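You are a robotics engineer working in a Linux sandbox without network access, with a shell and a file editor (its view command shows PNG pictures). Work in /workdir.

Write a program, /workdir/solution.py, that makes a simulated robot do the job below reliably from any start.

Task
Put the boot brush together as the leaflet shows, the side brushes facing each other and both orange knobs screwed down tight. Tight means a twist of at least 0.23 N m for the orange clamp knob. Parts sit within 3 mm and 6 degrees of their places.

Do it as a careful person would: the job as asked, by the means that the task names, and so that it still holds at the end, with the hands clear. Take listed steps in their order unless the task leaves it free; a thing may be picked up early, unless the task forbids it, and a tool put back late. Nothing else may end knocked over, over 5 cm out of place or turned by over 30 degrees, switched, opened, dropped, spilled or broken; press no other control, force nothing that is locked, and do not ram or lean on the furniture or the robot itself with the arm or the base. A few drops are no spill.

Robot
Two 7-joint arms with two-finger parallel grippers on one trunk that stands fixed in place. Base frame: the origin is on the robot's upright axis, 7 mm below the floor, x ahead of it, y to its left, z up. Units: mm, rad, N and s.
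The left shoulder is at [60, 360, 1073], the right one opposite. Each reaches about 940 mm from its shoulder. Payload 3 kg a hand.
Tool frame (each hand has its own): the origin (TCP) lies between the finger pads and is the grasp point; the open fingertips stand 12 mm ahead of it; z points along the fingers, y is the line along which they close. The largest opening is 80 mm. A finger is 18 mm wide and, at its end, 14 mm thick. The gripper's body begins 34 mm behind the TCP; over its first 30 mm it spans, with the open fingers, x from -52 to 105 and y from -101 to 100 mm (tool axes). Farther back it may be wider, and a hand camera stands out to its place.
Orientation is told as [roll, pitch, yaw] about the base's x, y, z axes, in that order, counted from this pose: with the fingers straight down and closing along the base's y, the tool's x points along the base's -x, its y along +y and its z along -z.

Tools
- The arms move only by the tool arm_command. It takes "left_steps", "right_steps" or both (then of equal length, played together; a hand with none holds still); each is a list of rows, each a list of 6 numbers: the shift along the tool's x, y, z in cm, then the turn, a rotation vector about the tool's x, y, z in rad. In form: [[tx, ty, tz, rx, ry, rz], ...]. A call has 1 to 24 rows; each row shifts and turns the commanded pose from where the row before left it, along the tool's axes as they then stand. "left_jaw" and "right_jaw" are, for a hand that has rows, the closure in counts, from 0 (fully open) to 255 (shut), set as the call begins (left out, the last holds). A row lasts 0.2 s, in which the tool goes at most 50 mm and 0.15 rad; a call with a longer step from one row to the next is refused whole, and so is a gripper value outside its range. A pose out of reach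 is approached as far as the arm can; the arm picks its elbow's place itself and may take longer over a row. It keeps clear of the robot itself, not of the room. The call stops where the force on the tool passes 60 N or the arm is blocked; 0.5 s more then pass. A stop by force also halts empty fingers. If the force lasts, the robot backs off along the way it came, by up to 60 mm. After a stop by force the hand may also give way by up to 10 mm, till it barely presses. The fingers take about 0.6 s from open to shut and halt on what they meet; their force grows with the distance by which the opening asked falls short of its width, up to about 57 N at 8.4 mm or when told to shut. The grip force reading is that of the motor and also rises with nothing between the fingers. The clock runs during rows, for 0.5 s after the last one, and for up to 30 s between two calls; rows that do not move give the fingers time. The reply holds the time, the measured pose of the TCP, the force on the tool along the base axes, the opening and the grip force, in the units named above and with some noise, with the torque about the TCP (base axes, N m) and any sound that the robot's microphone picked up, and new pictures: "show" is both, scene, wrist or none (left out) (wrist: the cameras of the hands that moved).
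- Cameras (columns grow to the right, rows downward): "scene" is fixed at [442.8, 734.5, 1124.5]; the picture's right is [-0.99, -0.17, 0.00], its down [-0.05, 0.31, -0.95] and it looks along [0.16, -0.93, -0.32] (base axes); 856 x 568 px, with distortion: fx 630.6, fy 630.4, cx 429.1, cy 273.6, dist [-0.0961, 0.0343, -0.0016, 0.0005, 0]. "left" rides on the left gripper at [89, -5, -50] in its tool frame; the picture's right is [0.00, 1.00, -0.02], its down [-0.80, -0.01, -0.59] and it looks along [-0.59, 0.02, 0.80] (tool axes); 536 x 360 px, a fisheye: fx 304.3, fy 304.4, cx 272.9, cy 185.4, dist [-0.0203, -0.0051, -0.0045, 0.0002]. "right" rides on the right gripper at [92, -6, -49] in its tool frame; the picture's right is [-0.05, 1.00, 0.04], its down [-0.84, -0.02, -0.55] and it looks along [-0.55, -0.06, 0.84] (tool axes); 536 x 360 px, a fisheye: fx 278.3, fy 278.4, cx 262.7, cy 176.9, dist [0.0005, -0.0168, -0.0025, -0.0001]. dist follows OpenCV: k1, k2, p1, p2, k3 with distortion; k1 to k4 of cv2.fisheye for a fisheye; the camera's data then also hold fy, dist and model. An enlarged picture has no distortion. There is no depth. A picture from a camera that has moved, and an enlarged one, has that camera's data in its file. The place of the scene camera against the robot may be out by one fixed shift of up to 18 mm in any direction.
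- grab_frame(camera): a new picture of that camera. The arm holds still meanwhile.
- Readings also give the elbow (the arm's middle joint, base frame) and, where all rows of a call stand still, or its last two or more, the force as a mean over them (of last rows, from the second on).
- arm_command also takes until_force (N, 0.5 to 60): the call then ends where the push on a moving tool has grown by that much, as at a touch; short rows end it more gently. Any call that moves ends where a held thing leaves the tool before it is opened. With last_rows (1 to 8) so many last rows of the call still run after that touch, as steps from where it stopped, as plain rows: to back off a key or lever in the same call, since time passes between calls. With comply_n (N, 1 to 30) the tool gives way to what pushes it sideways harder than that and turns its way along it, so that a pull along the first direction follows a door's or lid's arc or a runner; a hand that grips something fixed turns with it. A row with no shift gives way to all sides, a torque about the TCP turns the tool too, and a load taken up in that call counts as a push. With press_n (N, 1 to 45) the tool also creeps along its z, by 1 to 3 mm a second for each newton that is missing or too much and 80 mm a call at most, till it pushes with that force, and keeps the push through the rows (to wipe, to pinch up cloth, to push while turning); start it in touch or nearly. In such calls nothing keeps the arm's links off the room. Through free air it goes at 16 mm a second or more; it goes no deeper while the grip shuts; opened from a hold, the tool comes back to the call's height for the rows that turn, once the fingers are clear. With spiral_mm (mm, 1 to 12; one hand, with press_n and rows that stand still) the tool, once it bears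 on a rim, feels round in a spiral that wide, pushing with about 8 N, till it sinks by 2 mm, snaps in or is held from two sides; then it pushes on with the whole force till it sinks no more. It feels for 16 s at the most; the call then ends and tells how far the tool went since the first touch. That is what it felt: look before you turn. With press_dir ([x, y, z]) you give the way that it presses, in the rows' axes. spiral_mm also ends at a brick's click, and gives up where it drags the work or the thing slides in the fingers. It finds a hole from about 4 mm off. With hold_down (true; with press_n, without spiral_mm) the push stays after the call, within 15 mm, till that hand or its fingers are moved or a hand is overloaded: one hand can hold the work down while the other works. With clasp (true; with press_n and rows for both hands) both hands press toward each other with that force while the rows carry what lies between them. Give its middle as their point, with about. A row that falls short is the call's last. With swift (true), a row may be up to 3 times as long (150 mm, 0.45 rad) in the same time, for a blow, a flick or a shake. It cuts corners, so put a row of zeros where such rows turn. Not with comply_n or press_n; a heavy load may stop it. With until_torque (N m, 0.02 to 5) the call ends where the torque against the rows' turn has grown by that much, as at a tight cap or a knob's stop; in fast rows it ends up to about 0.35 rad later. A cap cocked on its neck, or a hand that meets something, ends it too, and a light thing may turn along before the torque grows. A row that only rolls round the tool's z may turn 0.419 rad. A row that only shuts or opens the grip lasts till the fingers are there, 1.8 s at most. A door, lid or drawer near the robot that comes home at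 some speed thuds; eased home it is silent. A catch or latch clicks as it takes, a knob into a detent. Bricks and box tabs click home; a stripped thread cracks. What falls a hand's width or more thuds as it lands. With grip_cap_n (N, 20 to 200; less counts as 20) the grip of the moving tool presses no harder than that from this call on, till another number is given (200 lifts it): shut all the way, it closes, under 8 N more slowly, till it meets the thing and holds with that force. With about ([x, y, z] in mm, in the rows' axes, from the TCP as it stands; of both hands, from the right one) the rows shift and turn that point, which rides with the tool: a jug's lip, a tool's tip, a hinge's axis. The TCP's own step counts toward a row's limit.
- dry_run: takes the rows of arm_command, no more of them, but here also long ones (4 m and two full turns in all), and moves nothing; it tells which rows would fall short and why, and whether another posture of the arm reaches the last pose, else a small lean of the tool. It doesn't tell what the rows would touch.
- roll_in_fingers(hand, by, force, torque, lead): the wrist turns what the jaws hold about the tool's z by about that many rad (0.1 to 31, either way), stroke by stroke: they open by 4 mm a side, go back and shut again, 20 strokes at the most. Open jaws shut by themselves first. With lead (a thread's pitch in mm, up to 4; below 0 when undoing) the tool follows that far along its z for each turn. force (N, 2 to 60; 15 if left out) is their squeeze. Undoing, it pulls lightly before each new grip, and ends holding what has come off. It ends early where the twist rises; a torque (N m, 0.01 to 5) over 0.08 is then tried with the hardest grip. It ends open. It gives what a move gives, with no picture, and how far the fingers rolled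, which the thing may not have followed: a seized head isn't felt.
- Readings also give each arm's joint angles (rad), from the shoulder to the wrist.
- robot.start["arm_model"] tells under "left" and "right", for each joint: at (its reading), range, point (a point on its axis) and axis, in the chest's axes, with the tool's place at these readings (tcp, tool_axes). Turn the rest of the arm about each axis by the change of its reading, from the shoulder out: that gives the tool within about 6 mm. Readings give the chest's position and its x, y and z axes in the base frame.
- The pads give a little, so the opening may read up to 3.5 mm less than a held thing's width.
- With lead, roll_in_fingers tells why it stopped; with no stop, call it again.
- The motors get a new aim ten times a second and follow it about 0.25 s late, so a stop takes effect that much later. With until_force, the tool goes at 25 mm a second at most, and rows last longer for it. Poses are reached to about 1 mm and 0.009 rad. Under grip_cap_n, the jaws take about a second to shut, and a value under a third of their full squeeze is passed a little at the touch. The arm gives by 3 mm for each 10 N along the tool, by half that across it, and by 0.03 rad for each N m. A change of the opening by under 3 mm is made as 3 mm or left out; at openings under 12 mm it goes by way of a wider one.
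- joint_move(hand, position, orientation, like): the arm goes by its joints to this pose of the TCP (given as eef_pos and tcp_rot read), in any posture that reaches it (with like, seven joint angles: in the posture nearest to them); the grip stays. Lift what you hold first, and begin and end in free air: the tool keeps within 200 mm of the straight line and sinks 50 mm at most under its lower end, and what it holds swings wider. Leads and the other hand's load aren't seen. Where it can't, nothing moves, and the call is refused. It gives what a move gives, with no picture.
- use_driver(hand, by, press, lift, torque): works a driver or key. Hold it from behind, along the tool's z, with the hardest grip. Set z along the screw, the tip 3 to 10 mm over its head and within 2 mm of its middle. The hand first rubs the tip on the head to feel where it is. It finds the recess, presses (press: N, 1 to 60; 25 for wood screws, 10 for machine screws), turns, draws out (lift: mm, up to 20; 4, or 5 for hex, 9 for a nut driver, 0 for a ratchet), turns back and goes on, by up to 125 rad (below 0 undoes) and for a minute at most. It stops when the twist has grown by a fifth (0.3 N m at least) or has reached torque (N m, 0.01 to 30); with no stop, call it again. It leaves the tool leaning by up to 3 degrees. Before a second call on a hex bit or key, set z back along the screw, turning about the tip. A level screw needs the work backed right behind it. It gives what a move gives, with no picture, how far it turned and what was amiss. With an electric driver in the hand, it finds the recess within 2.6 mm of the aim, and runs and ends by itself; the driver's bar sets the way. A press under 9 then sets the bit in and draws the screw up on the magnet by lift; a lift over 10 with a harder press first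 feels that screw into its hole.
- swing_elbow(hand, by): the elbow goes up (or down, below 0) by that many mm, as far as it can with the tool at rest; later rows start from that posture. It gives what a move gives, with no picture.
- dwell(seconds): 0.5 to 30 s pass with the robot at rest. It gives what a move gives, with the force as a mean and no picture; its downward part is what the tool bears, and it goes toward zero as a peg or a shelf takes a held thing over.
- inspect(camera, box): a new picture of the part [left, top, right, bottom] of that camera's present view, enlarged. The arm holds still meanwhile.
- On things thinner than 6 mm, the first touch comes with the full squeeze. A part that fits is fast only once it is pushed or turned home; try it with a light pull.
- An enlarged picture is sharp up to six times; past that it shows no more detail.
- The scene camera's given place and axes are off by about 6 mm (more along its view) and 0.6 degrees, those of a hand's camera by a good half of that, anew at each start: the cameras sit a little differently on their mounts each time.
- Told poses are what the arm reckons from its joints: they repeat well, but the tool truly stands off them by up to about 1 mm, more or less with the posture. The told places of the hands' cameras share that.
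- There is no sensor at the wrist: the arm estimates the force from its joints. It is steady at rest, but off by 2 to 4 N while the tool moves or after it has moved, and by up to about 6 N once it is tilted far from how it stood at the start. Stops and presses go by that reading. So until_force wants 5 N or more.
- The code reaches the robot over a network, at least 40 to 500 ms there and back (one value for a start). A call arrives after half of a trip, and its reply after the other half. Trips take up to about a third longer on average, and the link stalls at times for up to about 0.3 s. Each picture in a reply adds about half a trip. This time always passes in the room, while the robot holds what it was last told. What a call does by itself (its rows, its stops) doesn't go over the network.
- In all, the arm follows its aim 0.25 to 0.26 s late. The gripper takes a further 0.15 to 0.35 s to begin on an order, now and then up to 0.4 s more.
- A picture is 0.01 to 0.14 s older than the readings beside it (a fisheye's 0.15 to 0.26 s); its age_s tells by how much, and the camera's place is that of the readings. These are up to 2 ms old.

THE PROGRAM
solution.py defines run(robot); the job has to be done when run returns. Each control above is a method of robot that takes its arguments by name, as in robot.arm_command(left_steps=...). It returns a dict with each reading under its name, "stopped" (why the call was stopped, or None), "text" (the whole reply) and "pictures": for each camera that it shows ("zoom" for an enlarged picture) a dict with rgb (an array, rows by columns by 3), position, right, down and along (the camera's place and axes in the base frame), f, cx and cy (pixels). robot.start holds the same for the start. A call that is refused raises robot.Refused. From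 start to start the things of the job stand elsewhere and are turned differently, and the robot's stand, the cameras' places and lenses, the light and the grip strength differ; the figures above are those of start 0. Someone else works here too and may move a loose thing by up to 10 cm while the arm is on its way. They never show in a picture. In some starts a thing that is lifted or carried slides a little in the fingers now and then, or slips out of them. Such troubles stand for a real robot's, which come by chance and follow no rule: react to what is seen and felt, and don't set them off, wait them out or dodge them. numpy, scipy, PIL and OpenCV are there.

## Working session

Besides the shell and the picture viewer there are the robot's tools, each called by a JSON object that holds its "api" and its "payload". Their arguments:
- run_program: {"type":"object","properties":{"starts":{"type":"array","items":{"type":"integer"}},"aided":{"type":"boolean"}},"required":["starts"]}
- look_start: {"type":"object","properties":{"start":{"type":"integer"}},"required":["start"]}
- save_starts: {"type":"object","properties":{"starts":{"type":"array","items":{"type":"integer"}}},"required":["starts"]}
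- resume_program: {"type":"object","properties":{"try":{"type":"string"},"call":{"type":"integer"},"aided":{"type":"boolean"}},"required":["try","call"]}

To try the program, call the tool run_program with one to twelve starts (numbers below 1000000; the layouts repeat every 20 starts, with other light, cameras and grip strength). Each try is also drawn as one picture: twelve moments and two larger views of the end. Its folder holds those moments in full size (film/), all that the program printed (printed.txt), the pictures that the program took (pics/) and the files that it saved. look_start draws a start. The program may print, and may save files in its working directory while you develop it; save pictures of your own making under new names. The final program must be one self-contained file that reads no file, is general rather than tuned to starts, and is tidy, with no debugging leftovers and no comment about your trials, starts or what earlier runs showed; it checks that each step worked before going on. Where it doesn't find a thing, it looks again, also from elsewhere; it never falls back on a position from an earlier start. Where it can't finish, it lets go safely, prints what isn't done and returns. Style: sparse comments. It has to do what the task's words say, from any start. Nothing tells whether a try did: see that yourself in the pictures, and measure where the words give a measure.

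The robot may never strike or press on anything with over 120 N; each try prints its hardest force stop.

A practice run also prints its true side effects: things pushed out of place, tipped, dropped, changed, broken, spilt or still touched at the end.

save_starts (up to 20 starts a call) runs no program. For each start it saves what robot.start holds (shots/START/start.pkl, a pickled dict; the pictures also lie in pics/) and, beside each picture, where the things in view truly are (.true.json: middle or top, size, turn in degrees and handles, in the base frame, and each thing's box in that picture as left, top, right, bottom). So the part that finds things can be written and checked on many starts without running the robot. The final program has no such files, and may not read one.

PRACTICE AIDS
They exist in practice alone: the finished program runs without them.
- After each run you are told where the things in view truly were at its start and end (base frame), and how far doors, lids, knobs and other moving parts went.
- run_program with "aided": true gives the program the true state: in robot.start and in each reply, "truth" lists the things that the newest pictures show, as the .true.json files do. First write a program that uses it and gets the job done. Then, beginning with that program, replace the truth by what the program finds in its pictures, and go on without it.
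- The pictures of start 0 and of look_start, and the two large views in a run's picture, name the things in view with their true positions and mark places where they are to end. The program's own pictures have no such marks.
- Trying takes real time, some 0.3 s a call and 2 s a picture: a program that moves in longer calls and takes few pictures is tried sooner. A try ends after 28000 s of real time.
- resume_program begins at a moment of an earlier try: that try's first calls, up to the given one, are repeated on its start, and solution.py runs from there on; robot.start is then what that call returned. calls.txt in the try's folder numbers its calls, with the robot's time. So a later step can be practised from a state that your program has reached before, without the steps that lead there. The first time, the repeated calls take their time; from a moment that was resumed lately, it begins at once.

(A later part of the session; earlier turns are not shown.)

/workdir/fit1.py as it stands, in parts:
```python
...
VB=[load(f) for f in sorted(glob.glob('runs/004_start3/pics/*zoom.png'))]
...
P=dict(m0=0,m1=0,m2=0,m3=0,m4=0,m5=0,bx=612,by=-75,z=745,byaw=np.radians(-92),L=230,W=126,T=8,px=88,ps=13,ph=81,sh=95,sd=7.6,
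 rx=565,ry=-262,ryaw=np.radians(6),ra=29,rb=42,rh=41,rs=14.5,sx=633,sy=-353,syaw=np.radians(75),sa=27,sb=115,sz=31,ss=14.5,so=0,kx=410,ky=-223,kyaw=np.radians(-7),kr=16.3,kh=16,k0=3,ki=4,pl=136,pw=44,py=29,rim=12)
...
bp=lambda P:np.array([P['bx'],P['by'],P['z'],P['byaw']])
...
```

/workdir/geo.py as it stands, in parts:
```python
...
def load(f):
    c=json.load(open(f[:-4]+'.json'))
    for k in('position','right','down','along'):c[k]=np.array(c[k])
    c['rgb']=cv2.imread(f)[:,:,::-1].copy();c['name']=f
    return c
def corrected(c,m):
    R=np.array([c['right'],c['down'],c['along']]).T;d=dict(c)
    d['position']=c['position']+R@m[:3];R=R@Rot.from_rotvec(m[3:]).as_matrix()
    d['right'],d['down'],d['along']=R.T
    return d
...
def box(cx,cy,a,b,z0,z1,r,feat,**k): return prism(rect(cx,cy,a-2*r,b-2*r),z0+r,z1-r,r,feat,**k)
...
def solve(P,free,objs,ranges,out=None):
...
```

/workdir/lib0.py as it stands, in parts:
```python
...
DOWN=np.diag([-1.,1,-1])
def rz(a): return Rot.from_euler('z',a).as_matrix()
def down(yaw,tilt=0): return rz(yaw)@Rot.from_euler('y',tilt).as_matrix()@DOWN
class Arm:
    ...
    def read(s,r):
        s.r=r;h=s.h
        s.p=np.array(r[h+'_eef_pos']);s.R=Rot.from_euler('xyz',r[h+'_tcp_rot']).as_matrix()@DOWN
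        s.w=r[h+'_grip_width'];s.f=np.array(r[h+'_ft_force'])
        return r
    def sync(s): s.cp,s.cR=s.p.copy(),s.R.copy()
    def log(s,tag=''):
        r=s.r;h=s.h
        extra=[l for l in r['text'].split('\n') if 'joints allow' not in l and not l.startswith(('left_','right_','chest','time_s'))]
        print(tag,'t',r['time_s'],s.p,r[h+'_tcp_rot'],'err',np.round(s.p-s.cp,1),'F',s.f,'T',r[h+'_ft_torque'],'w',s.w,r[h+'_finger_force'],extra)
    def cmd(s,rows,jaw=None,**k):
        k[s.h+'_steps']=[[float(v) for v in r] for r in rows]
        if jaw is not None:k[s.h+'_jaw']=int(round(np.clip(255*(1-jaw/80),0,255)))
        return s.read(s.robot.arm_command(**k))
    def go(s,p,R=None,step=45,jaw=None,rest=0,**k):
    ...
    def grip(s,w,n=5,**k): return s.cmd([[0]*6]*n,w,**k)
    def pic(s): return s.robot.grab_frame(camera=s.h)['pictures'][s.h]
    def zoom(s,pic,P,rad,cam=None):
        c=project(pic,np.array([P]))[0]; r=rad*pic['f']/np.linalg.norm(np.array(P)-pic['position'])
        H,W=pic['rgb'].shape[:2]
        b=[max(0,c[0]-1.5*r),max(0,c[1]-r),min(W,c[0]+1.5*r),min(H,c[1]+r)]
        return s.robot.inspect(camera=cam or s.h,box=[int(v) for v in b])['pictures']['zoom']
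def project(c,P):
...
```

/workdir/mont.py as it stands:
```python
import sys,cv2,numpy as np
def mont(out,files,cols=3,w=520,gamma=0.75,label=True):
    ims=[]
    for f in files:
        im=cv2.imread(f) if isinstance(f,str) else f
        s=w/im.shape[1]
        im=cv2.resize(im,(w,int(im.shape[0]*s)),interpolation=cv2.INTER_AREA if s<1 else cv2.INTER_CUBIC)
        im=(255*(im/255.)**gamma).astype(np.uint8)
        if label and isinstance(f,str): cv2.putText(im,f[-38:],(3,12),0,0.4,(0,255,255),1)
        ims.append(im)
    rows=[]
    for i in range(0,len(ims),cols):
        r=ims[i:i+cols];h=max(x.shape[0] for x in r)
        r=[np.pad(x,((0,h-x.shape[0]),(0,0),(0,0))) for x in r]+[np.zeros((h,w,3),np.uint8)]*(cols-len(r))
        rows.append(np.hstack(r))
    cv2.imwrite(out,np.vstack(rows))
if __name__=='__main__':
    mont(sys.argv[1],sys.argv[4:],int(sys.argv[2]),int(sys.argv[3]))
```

View /workdir/tmp/a.png

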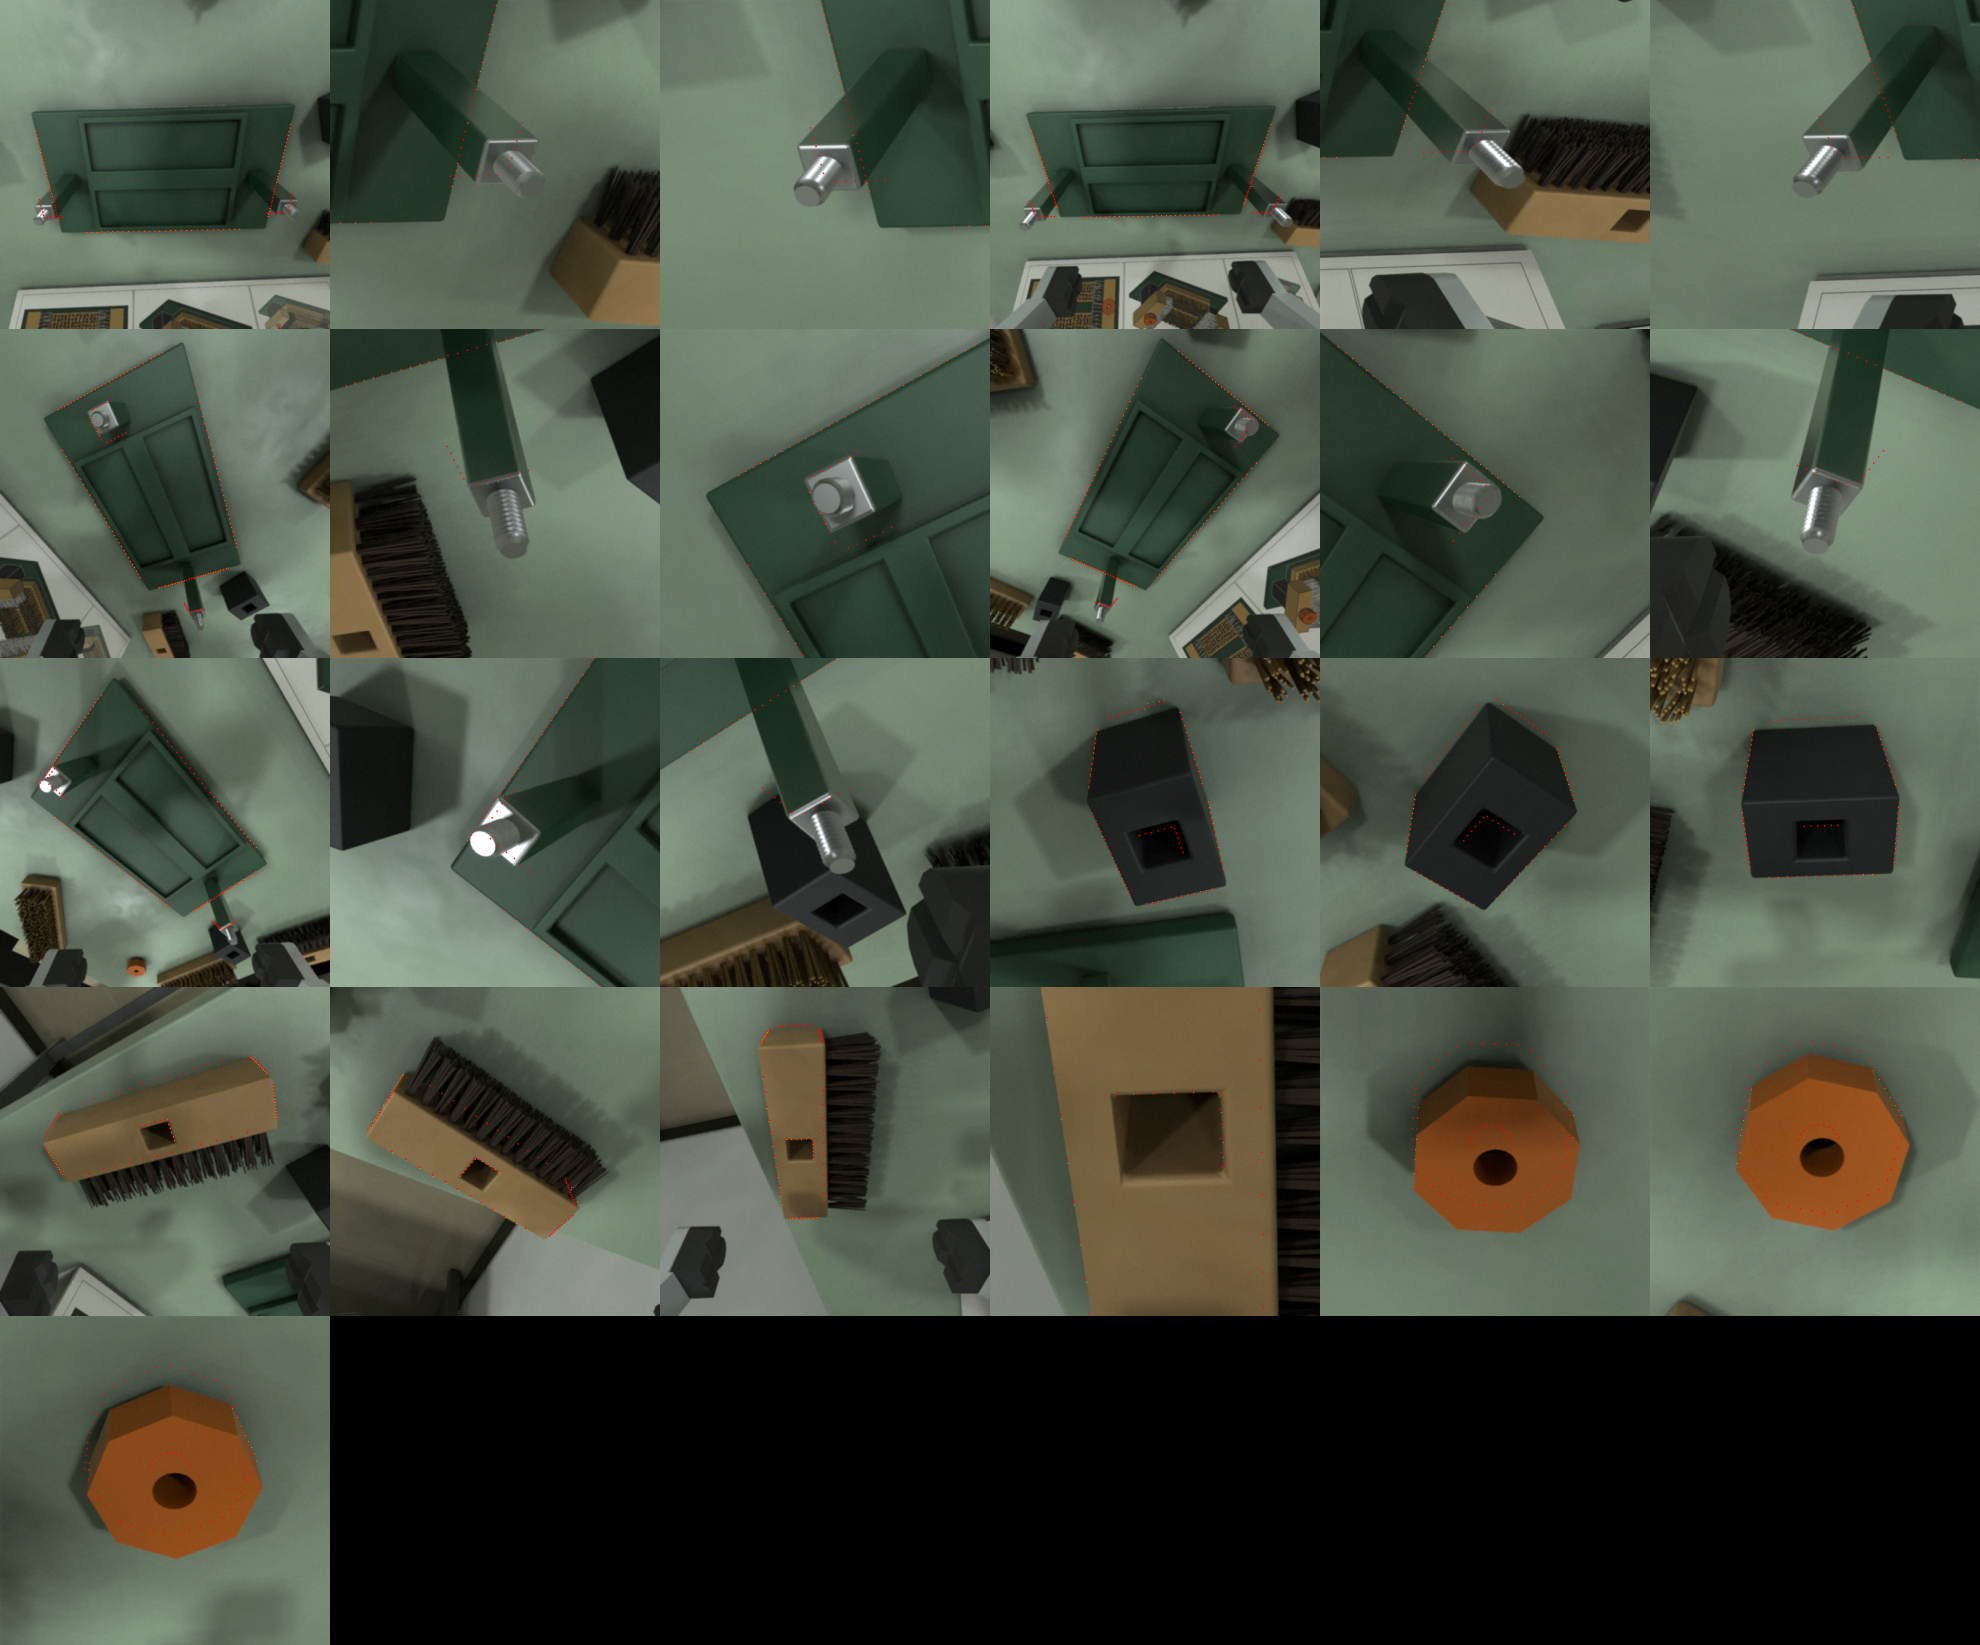

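```bash
cd /workdir; cat > fit2.py <<'E'
from fit1 import *
P.update({'m0': -0.68, 'm1': 4.43-3.5, 'm2': -1.39+6, 'm3': 0.0004, 'm4': -0.0005, 'm5': 0.0041, 'bx': 611.34, 'by': -73.93, 'byaw': -1.5984,'T':10,'z':745.2,'rx': 564.33, 'ry': -260.92, 'ryaw': 0.0972,'sx': 629.03, 'sy': -365.02, 'syaw': 1.2972,'px':86})
plate=lambda P:box(0,0,P['L'],P['W'],0,P['T'],1.2,0,n=30,sides=False)
def base(P):
    E=plate(P)
    for s in(-1,1):E+=box(s*P['px'],0,P['ps'],P['ps'],0,P['ph'],.6,3,n=6,sides=False,bottom=False)
    return E
ims=solve(P,M+'bx by byaw L W T rx ry ryaw ra rb rh rs sx sy syaw sa sb sz ss so kx ky kyaw kr kh k0 ki'.split(),[(plate,bp,VB),riser,side,knob],[3,2,1,.6])
json.dump(P,open('tmp/P.json','w'))
# rectified views
m=np.array([P[k] for k in M])
def ortho(c,pose,cx,cy,z,hx,hy,res):
    X,Y=np.meshgrid(np.arange(-hx,hx+1e-6,res)+cx,np.arange(hy,-hy-1e-6,-res)+cy)
    W=np.c_[X.ravel(),Y.ravel(),np.full(X.size,z)]@rz(pose[3]).T+pose[:3]
    u=project(corrected(c,m),W).astype(np.float32).reshape(*X.shape,2)
    return cv2.remap(c['rgb'][:,:,::-1],u[...,0],u[...,1],cv2.INTER_CUBIC)
o=[]
for z,ks in((81,0),(94.8,1)):
  for i,sg in((1,-1),(2,1),(7,-1),(8,1),(10,-1),(11,1),(13,-1),(14,1)):
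    im=ortho(VB[i],bp(P),sg*86,0,z,12,12,.1)
    for k in range(0,241,10):
        cv2.line(im,(k,0),(k,8 if (k-120)%50==0 else 4),(0,255,255));cv2.line(im,(0,k),(8 if (k-120)%50==0 else 4,k),(0,255,255))
    if ks:cv2.circle(im,(120,120),38,(0,0,255))
    else:cv2.rectangle(im,(55,55),(185,185),(0,0,255))
    o.append(im)
A=np.vstack([np.hstack(o[:8]),np.hstack(o[8:])])
B=np.hstack([ortho(VB[i],bp(P),0,0,13.5,80,60,1/6) for i in (6,9)])
B=(255*(B/255)**.6).astype(np.uint8)
for j in(0,961):
  for k in range(0,961,60):cv2.line(B,(k+j,0),(k+j,720),(0,255,255)) if k in(60,480,900) else None
for k in range(0,721,60):cv2.line(B,(400,k),(560,k),(0,255,255));cv2.line(B,(1400,k),(1560,k),(0,255,255))
cv2.imwrite('tmp/a.png',np.vstack([A,np.pad(B,((0,0),(0,A.shape[1]-B.shape[1]),(0,0)))]))
E
time python3 fit2.py
```

```text
{'m0': 0.02, 'm1': 0.58, 'm2': 4.02, 'm3': -0.0007, 'm4': -0.0041, 'm5': 0.0089, 'bx': 611.36, 'by': -73.92, 'byaw': -1.6043, 'L': 228.82, 'W': 125.95, 'T': 11.07, 'rx': 564.24, 'ry': -260.95, 'ryaw': 0.0919, 'ra': 28.44, 'rb': 41.75, 'rh': 40.8, 'rs': 14.09, 'sx': 628.82, 'sy': -363.93, 'syaw': 1.3, 'sa': 28.61, 'sb': 114.19, 'sz': 30.49, 'ss': 14.43, 'so': -5.45, 'kx': 409.73, 'ky': -222.1, 'kyaw': -0.1374, 'kr': 16.23, 'kh': 16.36, 'k0': 4.66, 'ki': 4.16} med 0.06708627201444264
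[0.17, 0.08, 0.12, 0.18, 0.05, 0.05, 0.07, 0.35, 0.06, 0.06, 0.03, 0.13, 0.1, 0.15, 0.02, 0.03, 0.04, 0.04, 0.07, 0.07, 0.09, 0.02, 0.07, 0.16, 0.07]
real	0m10.696s
user	0m12.600s
sys	0m0.244s
```

View /workdir/tmp/a.png

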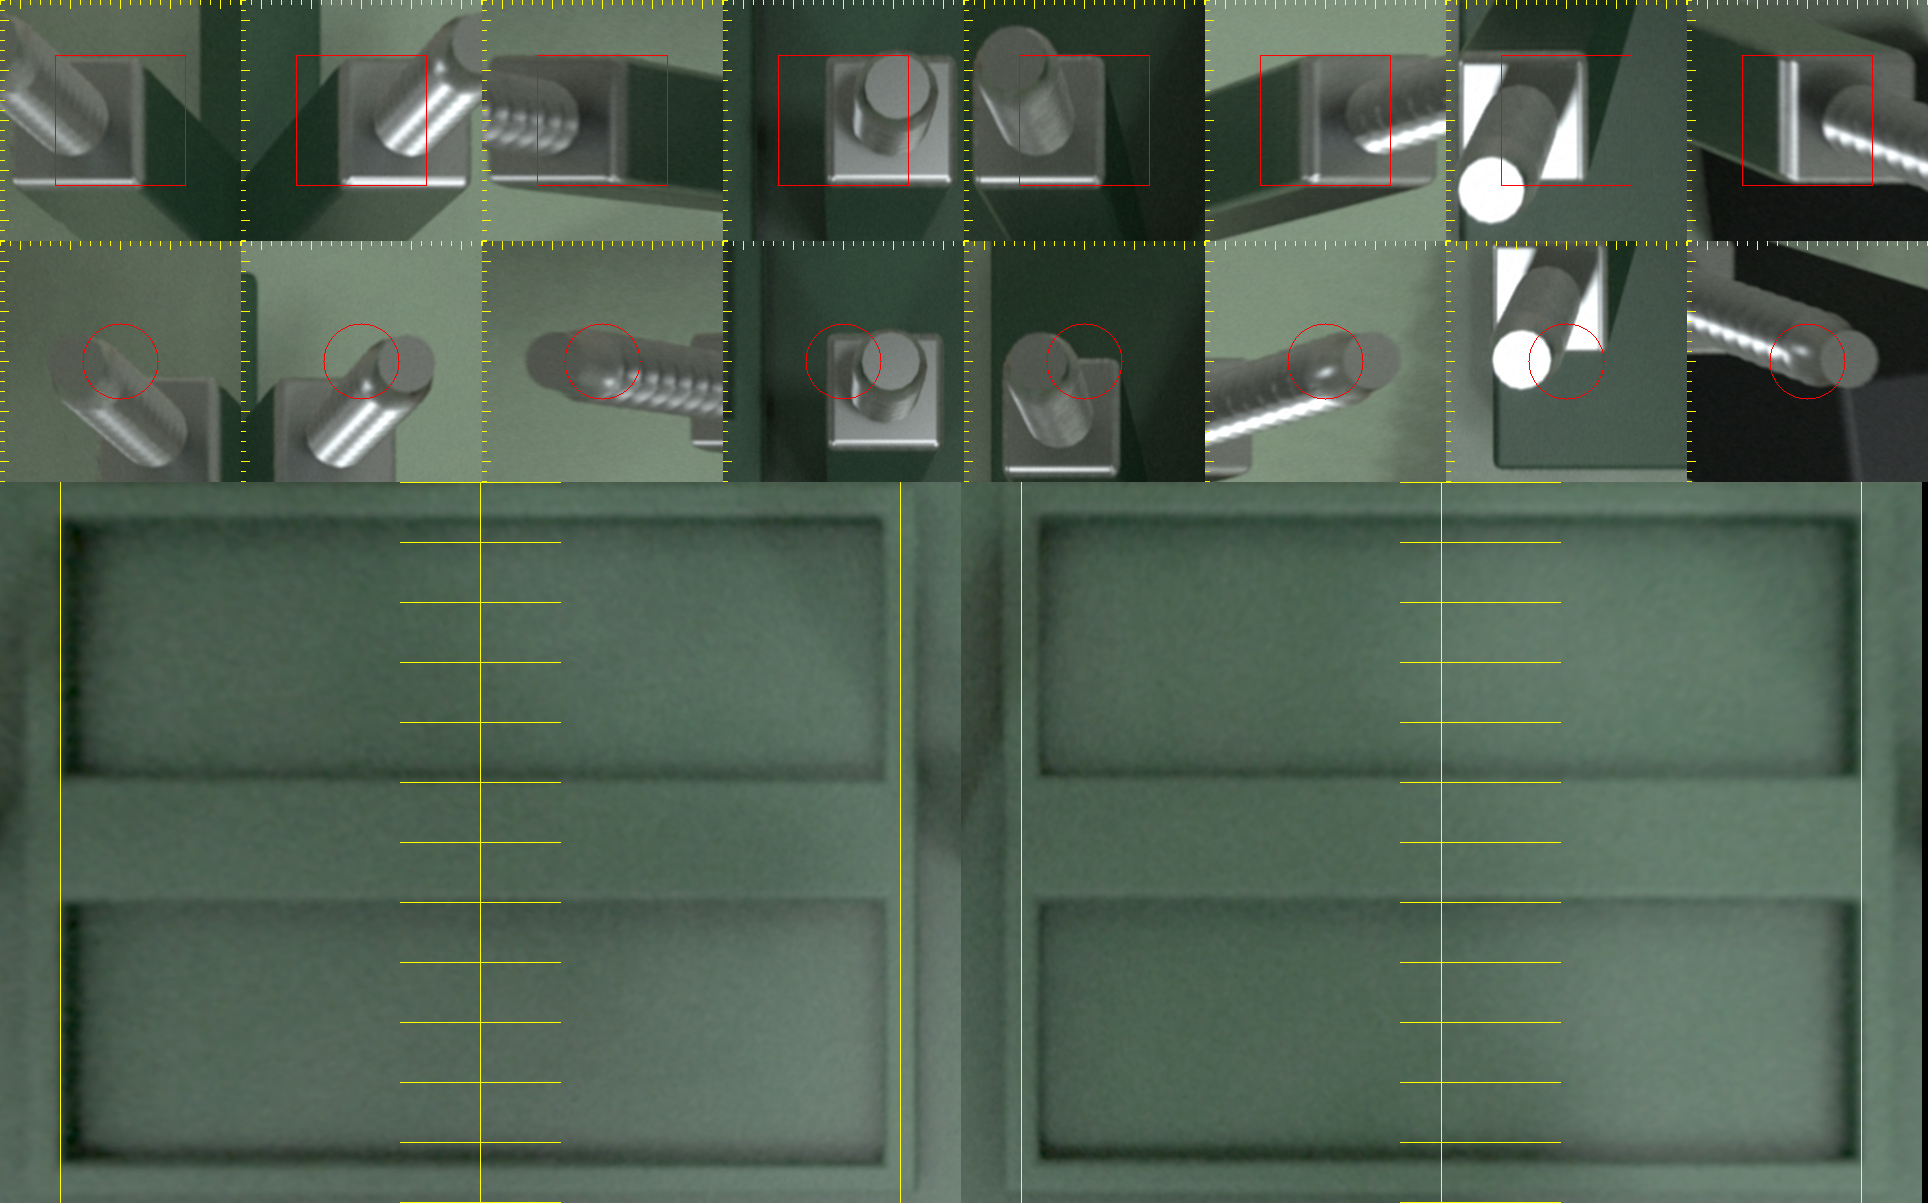

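```bash
cd /workdir; sed -i "s/if 'joints allow' not in l and/if 'joints allow' not in l and 'stops so far' not in l and/" lib0.py; cat > e3.py <<'E'
def run(robot):
    a=Arm(robot,'right');l=Arm(robot,'left')
    sc=robot.start['pictures']['scene']
    P=np.array([400,200,1120]);d=P-sc['position'];h=np.arctan2(d[1],d[0])
    for y in (h,h+np.pi/2):
        l.go(P,down(y),rest=1);l.log('show')
        l.zoom(sc,l.p+[0,0,70],110,'scene');l.zoom(sc,l.p+[0,0,15],55,'scene')
    l.go([400,420,1100],down(0))
    z0=745.2;s=.955;by=-1.6043;B=np.array([611.4,-73.9,z0]);W=lambda x,y,z:B+rz(by)@np.array([x,y,z])*s
    def pick(c,yaw,gz,w):
        a.go([c[0],c[1],z0+170],down(yaw),jaw=w);a.go([c[0],c[1],z0+gz+8]);a.go([c[0],c[1],z0+gz],step=3)
        a.grip(0);a.log('grip');a.go([c[0],c[1],z0+170])
    def settle(P):
        for i in range(4):
            e=(P-a.p)*[1,1,0]
            if np.linalg.norm(e)<.35:break
            a.go(a.cp+e*.7);a.log('  settle')
    pick([468.3,-304],np.radians(-8),30,60)
    P=W(0,33.7,10)+[0,0,30];a.go([P[0],P[1],z0+170],down(by+np.pi));a.go(P+[0,0,12]);settle(P);a.log('above');a.pic()
    a.cmd([[0]*6]*10,press_n=10,spiral_mm=4);a.log('pressed');print(P);a.pic()
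    a.grip(a.w+7,2);a.log('open');a.sync();a.go(a.cp+[0,0,130])
    pick([564.2,-261],0.092,30,60)
    P=W(95,0,10)+[0,0,30];a.go([P[0],P[1],z0+170],down(by+np.pi));a.go(P+[0,0,90]);settle(P);a.log('above');a.pic()
    a.go(a.cp-[0,0,30],step=1.5,until_force=7);a.log('in');a.pic()
    a.cmd([[0]*6]*10,press_n=10,spiral_mm=3);a.log('pressed');print(P);a.pic()
    a.grip(a.w+10,2);a.log('open');a.sync();a.go(a.cp+[0,0,130])
    c=np.array([628.8,-363.9,0])+rz(1.3)@[13*s,0,0]
    pick(c,1.3-np.pi/2,20,72)
    P=W(95-13,0,53)+[0,0,20];a.go([P[0],P[1],z0+170],down(by+np.pi/2));a.go(P+[0,0,50]);settle(P);a.log('above');a.pic()
    a.go(a.cp-[0,0,30],step=1.5,until_force=7);a.log('in');a.pic()
    a.cmd([[0]*6]*10,press_n=10,spiral_mm=3);a.log('pressed');print(P);a.pic()
    a.grip(a.w+10,2);a.log('open');a.sync();a.go(a.cp+[0,0,100]);p=a.pic();a.zoom(p,W(95,0,90),25)
    pick([409.7,-222.1],-.137,14,55)
    P=W(95,0,99)+[0,0,14];a.go([P[0],P[1],z0+170],down(0));a.go(P+[0,0,5]);settle(P);a.log('above');p=a.pic();a.zoom(p,a.p,25)
    a.go(a.cp-[0,0,12],step=1,until_force=6);a.log('in');a.zoom(sc,a.p,40,'scene')
    a.cmd([[0]*6]*5,press_n=8);a.log('pressed');print(P);a.zoom(sc,a.p,40,'scene')
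    a.cmd([[0,0,0,0,0,.3]]*5,press_n=8);a.log('turned');a.zoom(sc,a.p,40,'scene')
E
cat lib0.py e3.py > solution.py
```

```text
(no output)
```

{"api": "run_program", "payload": {"starts": [3], "aided": true}}

```text
start 3: the program ran to its end; ended at 149 s after 77 calls; force stops 0; side effects: brush knob is still touched; picture: runs/006_start3/film.png
truly, at the start (base frame, mm): boot brush base middle [612.0, -75.0, 793.0], turned -92.0 degrees; flat tread brush middle [410.0, -55.0, 764.0], turned 35.0 degrees; black riser middle [563.0, 85.0, 766.0], turned 112.0 degrees; dark side brush middle [695.0, 152.0, 761.0], turned 172.0 degrees; flat tread brush middle [469.0, -305.0, 764.0], turned -8.0 degrees; black riser middle [565.0, -262.0, 766.0], turned 6.0 degrees; dark side brush middle [633.0, -353.0, 761.0], turned 75.0 degrees; orange clamp knob middle [419.0, 147.0, 753.0], turned -14.0 degrees; orange clamp knob middle [410.0, -223.0, 753.0], turned -7.0 degrees; silver stud middle [482.0, 336.0, 767.0], turned -67.0 degrees; red heel stud middle [465.0, 377.0, 770.0], turned -67.0 degrees
truly, at the end (base frame, mm): boot brush base middle [609.0, -75.0, 793.0], turned -91.0 degrees; flat tread brush middle [410.0, -55.0, 764.0], turned 35.0 degrees; black riser middle [563.0, 85.0, 766.0], turned 112.0 degrees; dark side brush middle [695.0, 152.0, 761.0], turned 172.0 degrees; flat tread brush middle [716.0, -159.0, 764.0], turned 79.0 degrees; black riser middle [607.0, -165.0, 777.0], turned 88.0 degrees; dark side brush middle [608.0, -153.0, 813.0], turned 88.0 degrees; orange clamp knob middle [419.0, 147.0, 753.0], turned -14.0 degrees; orange clamp knob middle [610.0, -165.0, 848.0], turned -85.0 degrees; boot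 brush leaflet middle [857.0, -66.0, 876.0], turned -89.0 degrees; silver stud middle [447.0, 418.0, 767.0], turned -67.0 degrees; silver stud middle [430.0, 460.0, 767.0], turned -67.0 degrees; red heel stud middle [465.0, 377.0, 770.0], turned -67.0 degrees; long stud block middle [456.0, 398.0, 754.0], turned -67.0 degrees; silver stud middle [482.0, 336.0, 767.0], turned -67.0 degrees; short stud block middle [524.0, 623.0, 767.0], turned -96.0 degrees
.5 []
  settle t 103.4 [ 609.5 -152.5  865.1] [0.003, 0.0, -0.03] err [ 0.5 -0.6 -0.7] F [ 2.6 -1.   0.5] T [0.08, 0.31, -0.04] w 53.6 41.7 []
  settle t 104.6 [ 607.8 -151.7  865.7] [0.003, 0.0, -0.03] err [-0.7 -0.  -0.1] F [ 2.7 -0.6 -0.6] T [0.09, 0.26, -0.08] w 53.6 41.7 []
  settle t 105.8 [ 609.4 -152.4  865.4] [0.003, 0.0, -0.03] err [ 0.3 -0.4 -0.4] F [ 2.9 -1.3  0.1] T [0.15, 0.25, -0.12] w 53.6 41.7 []
  settle t 107.0 [ 609.3 -152.3  865.4] [0.003, 0.0, -0.03] err [ 0.6 -0.4 -0.4] F [ 2.6 -1.2  0.2] T [0.14, 0.22, -0.12] w 53.6 42.2 []
above t 107.0 [ 609.3 -152.3  865.4] [0.003, 0.0, -0.03] err [ 0.6 -0.4 -0.4] F [ 2.6 -1.2  0.2] T [0.14, 0.22, -0.12] w 53.6 42.2 []
in t 112.1 [ 608.4 -151.8  844.8] [0.003, 0.0, -0.03] err [0. 0. 0.] F [-0.8  0.2  0.4] T [-0.02, 0.02, -0.01] w 53.6 41.8 ["stopped in row 17 (right hand): the force on the tool changed by as much as was asked; the commanded pose now lies on the row's line, as far along as the tool got"]
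pressed t 116.9 [ 607.1 -152.   816.4] [-0.002, 0.002, -0.041] err [ -1.3  -0.2 -28.4] F [-0.1  0.2  1.9] T [-0.02, 0.01, -0.1] w 53.6 41.6 ['the right tool went since the first touch: [-0.3, -0.4, -27.2]', 'stopped in row 10 (right hand): it sank and bears again, or is held from two sides; the commanded pose is now the measured one']
[ 608.77681817 -152.16605278  815.815     ]
open t 119.5 [ 607.2 -152.1  816.4] [-0.002, 0.002, -0.041] err [ -1.2  -0.3 -28.4] F [0.1 0.2 1.6] T [0.0, -0.01, -0.12] w 63.5 0.0 []
grip t 132.0 [ 409.7 -222.4  758.4] [0.0, -0.002, -0.134] err [ 0.  -0.3 -0.8] F [-0.7 -1.2  2.8] T [0.11, -0.12, -0.1] w 31.5 42.3 []
  settle t 138.5 [ 608.5 -164.6  858.9] [0.002, 0.0, 0.0] err [-0.2 -0.   0.2] F [ 1.6 -0.3  2.6] T [0.15, 0.09, -0.09] w 31.5 42.0 []
above t 138.5 [ 608.5 -164.6  858.9] [0.002, 0.0, 0.0] err [-0.2 -0.   0.2] F [ 1.6 -0.3  2.6] T [0.15, 0.09, -0.09] w 31.5 42.0 []
in t 142.8 [ 608.7 -164.2  853.1] [0.002, 0.0, 0.0] err [0. 0. 0.] F [-0.7 -1.   3.4] T [0.16, -0.07, -0.04] w 31.5 41.7 ["stopped in row 9 (right hand): the force on the tool changed by as much as was asked; the commanded pose now lies on the row's line, as far along as the tool got"]
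pressed t 145.5 [ 608.9 -164.1  853.1] [0.002, 0.0, 0.0] err [0.2 0.1 0. ] F [-1.5 -1.5  7.6] T [0.13, -0.03, -0.04] w 31.5 41.7 []
[ 608.36094788 -164.57408553  853.745     ]
turned t 148.3 [ 609.6 -164.7  853.3] [0.003, 0.002, -1.497] err [ 0.9 -0.5  0.2] F [-0.3 -0.4 12.1] T [-0.22, -0.08, -0.01] w 31.5 41.9 []
```

```bash
cd /workdir; head -25 runs/006_start3/printed.txt | grep -v settle | cut -c1-400; cat > fit3.py <<'E'
from geo import *
from lib0 import DOWN
import re
F=sorted(glob.glob('runs/006_start3/pics/*zoom.png'))
L=[l for l in open('runs/006_start3/printed.txt') if l.startswith('show')]
o=[]
for i,l in enumerate(L):
    v=re.findall(r'\[([^\]]*)\]',l);p=np.array(v[0].split(),float);R=Rot.from_euler('xyz',np.array(v[1].split(','),float)).as_matrix()@DOWN
    c=load(F[2*i]);ax=1-i
    U,Z=np.meshgrid(np.arange(-130,130,.28),np.arange(-160,30,.28))
    W=p+U.reshape(-1,1)*R[:,ax]+Z.reshape(-1,1)*R[:,2]
    u=project(c,W).astype(np.float32).reshape(*U.shape,2)
    im=cv2.remap(c['rgb'][:,:,::-1],u[...,0],u[...,1],cv2.INTER_CUBIC);im=(255*(im/255)**.7).astype(np.uint8)
    for a in range(-120,130,20):
        for z in range(-160,30,20):
            cv2.circle(im,(int((a+130)/.28),int((z+160)/.28)),2,(0,0,255) if a==0 or z==0 else (0,255,255),-1)
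    o.append(im)
from mont import mont
mont('tmp/b.png',sorted(glob.glob('runs/006_start3/pics/*right.png'))[1:9]+F[4:],5,372)
b=cv2.imread('tmp/b.png');a=np.hstack(o)
cv2.imwrite('tmp/a.png',np.vstack([a,b[:,:a.shape[1]]]))
E
python3 fit3.py
```

```text
show t 2.6 [ 399.8  199.9 1119.5] [-0.002, 0.002, -1.065] err [-0.2 -0.1 -0.5] F [-0.4  0.3  1.3] T [-0.13, 0.21, 0.1] w 80.2 0.1 []
show t 7.7 [ 400.   199.9 1119.5] [0.0, 0.0, 0.511] err [ 0.  -0.1 -0.5] F [-0.5  2.3  0.6] T [-0.34, 0.13, 0.09] w 80.2 0.1 []
grip t 18.9 [ 468.1 -304.5  775.3] [-0.002, -0.001, -0.143] err [-0.2 -0.5  0.1] F [0.6 1.8 1.8] T [-0.21, 0.01, -0.15] w 36.5 41.5 []
above t 30.5 [643.3 -75.3 797.2] [0.002, 0.005, 1.539] err [-0.4  0.   0.5] F [0.2 0.7 1.1] T [-0.07, -0.15, -0.05] w 0.0 32.8 []
pressed t 47.9 [634.7 -80.7 769.1] [-0.002, 0.004, 1.553] err [ -9.   -5.4 -27.6] F [ 7.2 -6.8 10. ] T [0.03, 0.22, -0.17] w 0.0 32.3 ['the right tool went since the first touch: [-8.7, -5.7, 0.0]']
[643.56543876 -74.97806375 784.75      ]
open t 50.8 [636.5 -81.  769.5] [-0.004, 0.002, 1.551] err [ -7.2  -5.7 -27.2] F [6.8 0.4 0.5] T [-0.13, 0.26, -0.28] w 5.3 0.0 []
grip t 61.3 [ 558.6 -257.5  770.6] [-0.002, 0.011, 0.099] err [-5.6  3.5 -4.6] F [ 1.3 -1.   2.4] T [0.07, 0.08, -0.08] w 42.2 42.0 []
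above t 72.5 [ 607.9 -164.5  869.8] [0.003, 0.007, 1.545] err [-5.5  4.3 -5. ] F [1.3 0.6 1.2] T [-0.07, 0.09, -0.08] w 42.2 42.0 []
in t 75.4 [ 608.4 -164.   865. ] [0.003, 0.007, 1.545] err [0. 0. 0.] F [ 1.3 -0.3  3.2] T [-0.02, 0.17, -0.07] w 42.2 41.3 ["stopped in row 6 (right hand): the force on the tool changed by as much as was asked; the commanded pose now lies on the row's line, as far along as the tool got"]
pressed t 81.0 [ 608.1 -166.6  851.8] [0.002, 0.016, 1.546] err [ -0.3  -2.6 -13.2] F [-0.5  0.7  3.4] T [-0.1, -0.23, -0.08] w 42.2 42.5 ['the right tool went since the first touch: [-0.3, -2.7, -13.4]', 'stopped in row 10 (right hand): it sank and bears again, or is held from two sides; the commanded pose is now the measured one']
[ 608.36094788 -164.57408553  784.75      ]
open t 83.6 [ 608.1 -166.4  851.8] [0.002, 0.014, 1.544] err [ -0.3  -2.4 -13.2] F [-0.3  0.4  3.1] T [-0.09, -0.22, -0.09] w 52.1 0.0 []
grip t 94.6 [ 632.6 -351.8  764.1] [0.002, 0.004, -0.267] err [ 0.5  0.1 -1.1] F [-0.9  0.5  3.1] T [0.05, -0.12, 0.06] w 53.6 42.5 []
```

View /workdir/tmp/a.png

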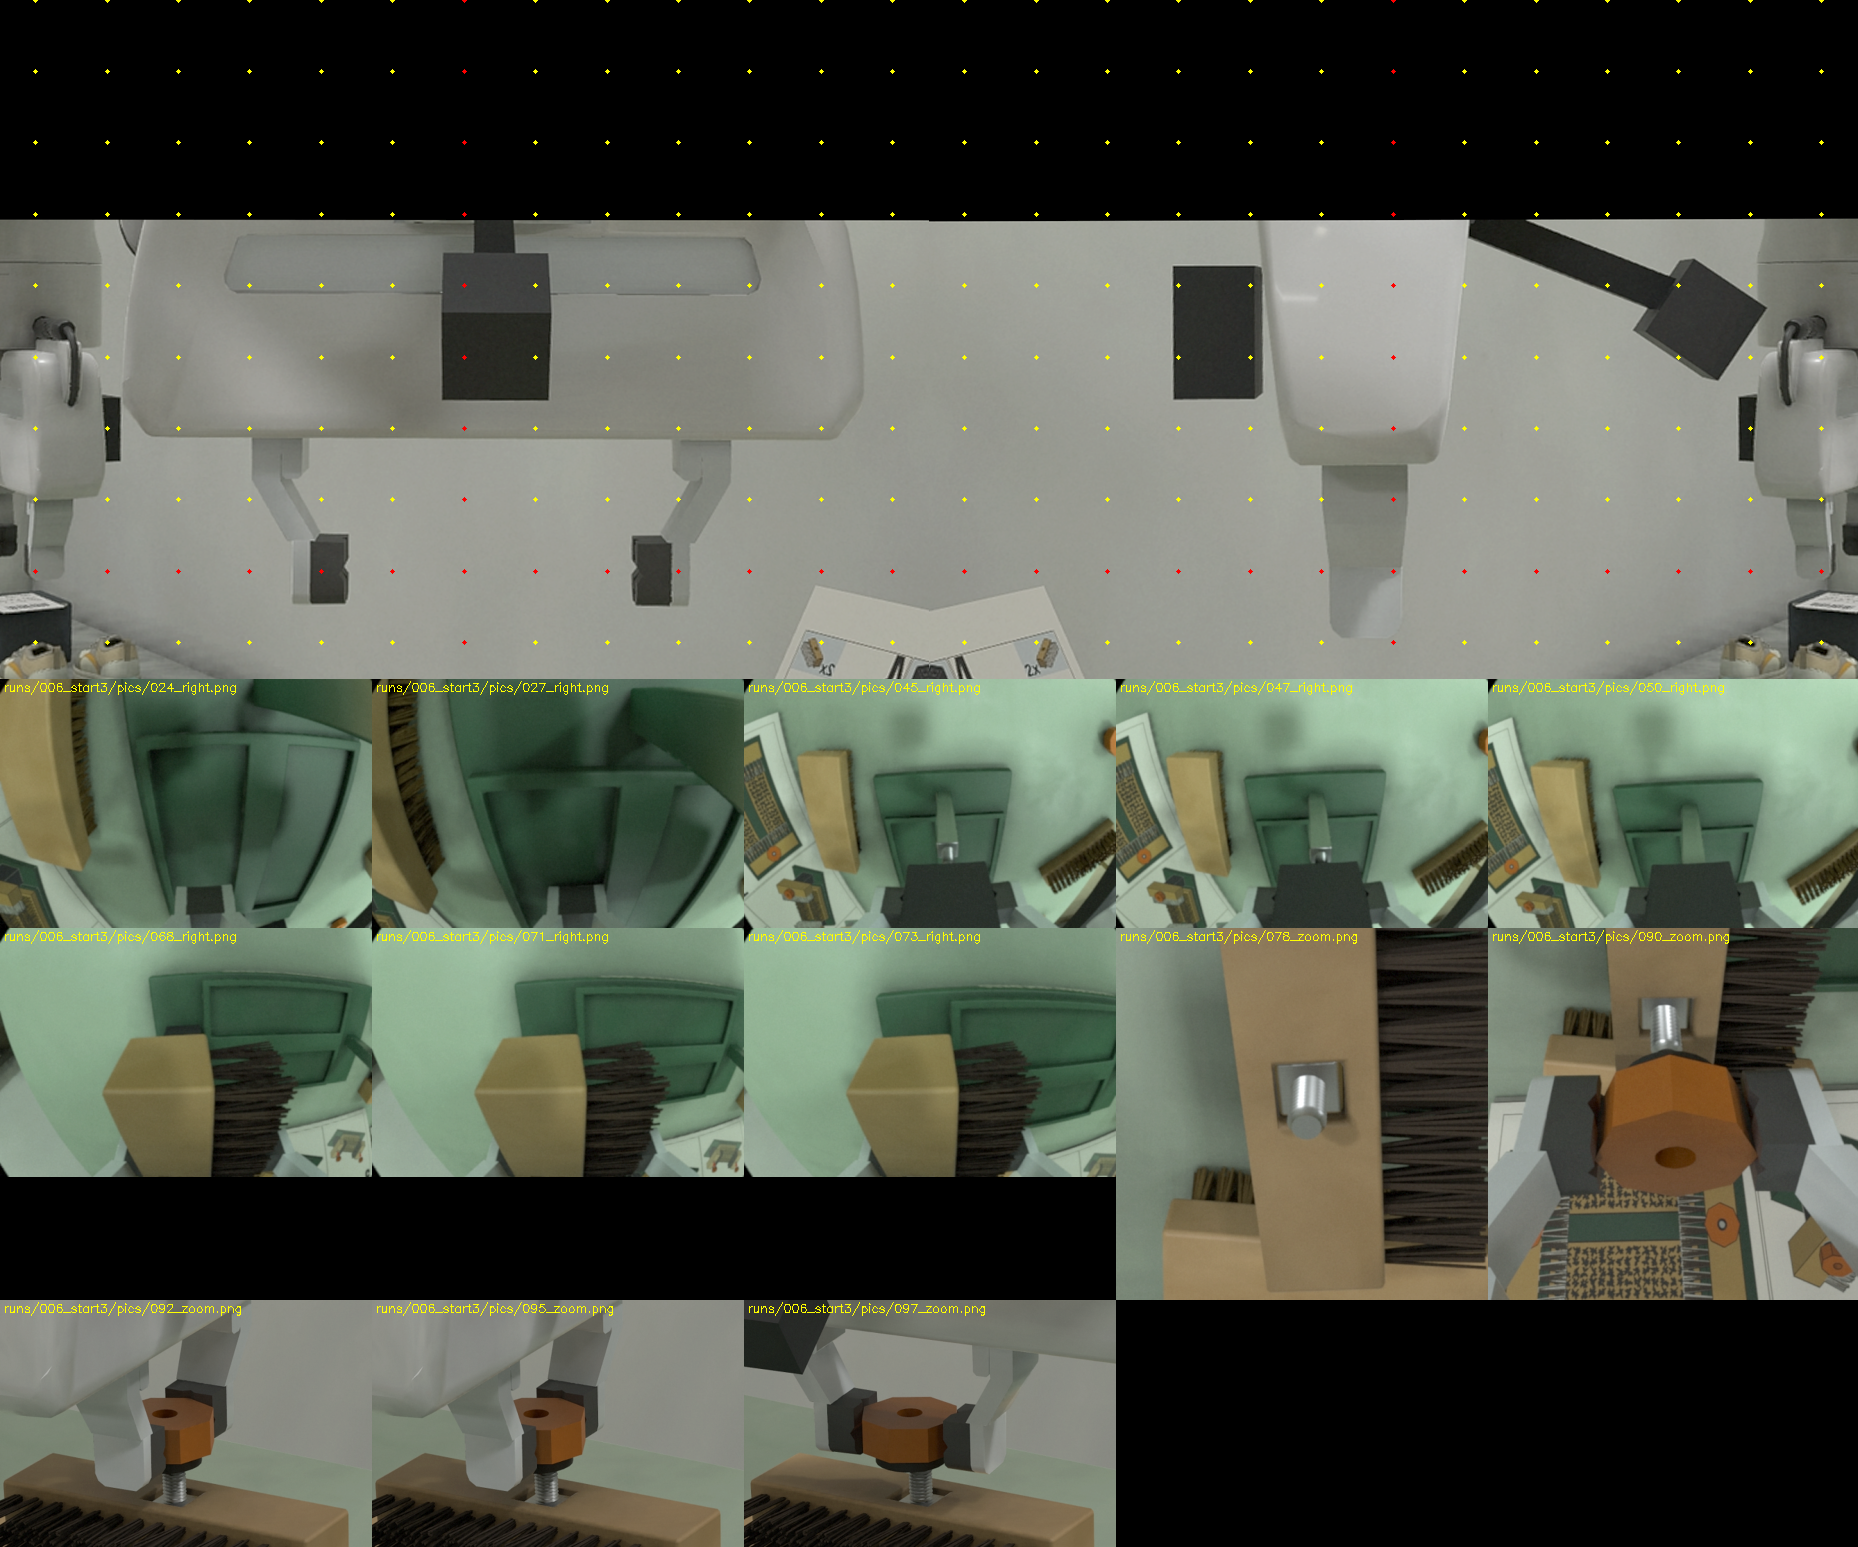

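```bash
cd /workdir; sed -n '9,17p;70,80p' runs/006_start3/calls.txt | cut -c1-260; cat > e4.py <<'E'
def run(robot):
    a=Arm(robot,'right')
    sc=robot.grab_frame(camera='scene')['pictures']['scene']
    a.log('start')
    for i in range(4):
        r=a.read(robot.roll_in_fingers(hand='right',by=20,force=15,torque=0.32,lead=1.25));a.log('roll');z=a.zoom(sc,a.p,40,'scene')
        print([(t['name'],t['centre'],t['yaw']) for t in robot.grab_frame(camera='scene')['truth'] if 'knob' in t['name'] or 'base' in t['name']])
        if 'twist' in r['text']:break
E
cat lib0.py e4.py > solution.py
```

```text
9 14.9 s arm_command
10 16.5 s arm_command
11 18.9 s arm_command
12 20.7 s arm_command
13 24.1 s arm_command
14 25.7 s arm_command
15 26.9 s arm_command
16 28.1 s arm_command
17 29.3 s arm_command
70 139.0 s grab_frame
71 139.8 s inspect
72 142.8 s arm_command
73 143.2 s inspect
74 145.5 s arm_command
75 146.0 s inspect
76 148.3 s arm_command
77 148.8 s inspect
```

{"api": "resume_program", "payload": {"try": "006_start3", "call": 75, "aided": true}}

```text
start 3: the program ran to its end; ended at 342 s after 10 calls; force stops 0; side effects: the hand isn't clear of brush knob; picture: runs/007_start3/film.png
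truly, at the start (base frame, mm): boot brush base middle [612.0, -75.0, 793.0], turned -92.0 degrees; flat tread brush middle [410.0, -55.0, 764.0], turned 35.0 degrees; black riser middle [563.0, 85.0, 766.0], turned 112.0 degrees; dark side brush middle [695.0, 152.0, 761.0], turned 172.0 degrees; flat tread brush middle [469.0, -305.0, 764.0], turned -8.0 degrees; black riser middle [565.0, -262.0, 766.0], turned 6.0 degrees; dark side brush middle [633.0, -353.0, 761.0], turned 75.0 degrees; orange clamp knob middle [419.0, 147.0, 753.0], turned -14.0 degrees; orange clamp knob middle [410.0, -223.0, 753.0], turned -7.0 degrees; silver stud middle [482.0, 336.0, 767.0], turned -67.0 degrees; red heel stud middle [465.0, 377.0, 770.0], turned -67.0 degrees
truly, at the end (base frame, mm): boot brush base middle [612.0, -70.0, 793.0], turned -90.0 degrees; flat tread brush middle [410.0, -55.0, 764.0], turned 35.0 degrees; black riser middle [563.0, 85.0, 766.0], turned 112.0 degrees; dark side brush middle [695.0, 152.0, 761.0], turned 172.0 degrees; flat tread brush middle [716.0, -159.0, 764.0], turned 79.0 degrees; black riser middle [613.0, -161.0, 777.0], turned 93.0 degrees; dark side brush middle [613.0, -148.0, 813.0], turned 91.0 degrees; orange clamp knob middle [419.0, 147.0, 753.0], turned -14.0 degrees; orange clamp knob middle [613.0, -161.0, 838.0], turned 102.0 degrees; boot brush leaflet middle [857.0, -66.0, 876.0], turned -89.0 degrees; silver stud middle [447.0, 418.0, 767.0], turned -67.0 degrees; silver stud middle [430.0, 460.0, 767.0], turned -67.0 degrees; red heel stud middle [465.0, 377.0, 770.0], turned -67.0 degrees; long stud block middle [456.0, 398.0, 754.0], turned -67.0 degrees; silver stud middle [482.0, 336.0, 767.0], turned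 -67.0 degrees; short stud block middle [524.0, 623.0, 767.0], turned -96.0 degrees
start t 146.0 [ 608.9 -164.   853.3] [0.002, -0.002, 0.0] err [0. 0. 0.] F [-1.6 -1.7  7.7] T [0.15, -0.03, -0.04] w 31.5 42.0 ['9.75 times; it has an f, cx and cy of its own']
roll t 215.2 [ 606.1 -165.6  846.5] [-0.005, -0.016, -2.091] err [-2.8 -1.6 -6.8] F [ 1.1 -0.7 -0.9] T [0.0, -0.02, -0.01] w 49.0 0.0 ['fingers rolled: 17.802', 'strokes: 7']
[('boot brush base', [609.0, -75.0, 793.0], -91.0), ('orange clamp knob', [419.0, 147.0, 753.0], -14.0), ('orange clamp knob', [607.0, -166.0, 842.0], 62.0)]
roll t 284.6 [ 605.6 -165.6  842.4] [0.01, -0.004, -2.103] err [ -3.3  -1.6 -10.9] F [ 1.6 -1.   0. ] T [0.09, 0.15, -0.1] w 50.2 0.0 ['fingers rolled: 15.708', 'strokes: 6']
[('boot brush base', [607.0, -75.0, 793.0], -92.0), ('orange clamp knob', [419.0, 147.0, 753.0], -14.0), ('orange clamp knob', [603.0, -166.0, 839.0], -119.0)]
roll t 339.9 [ 604.3 -162.   840.7] [-0.009, 0.005, -0.353] err [ -4.6   2.  -12.6] F [ 0.2 -0.4  1.6] T [0.12, -0.03, -0.06] w 49.0 0.1 ['fingers rolled: 8.5', 'strokes: 5', 'stopped: the twist at the wrist rose to the torque asked for']
[('boot brush base', [612.0, -70.0, 793.0], -90.0), ('orange clamp knob', [419.0, 147.0, 753.0], -14.0), ('orange clamp knob', [613.0, -161.0, 838.0], 102.0)]
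```

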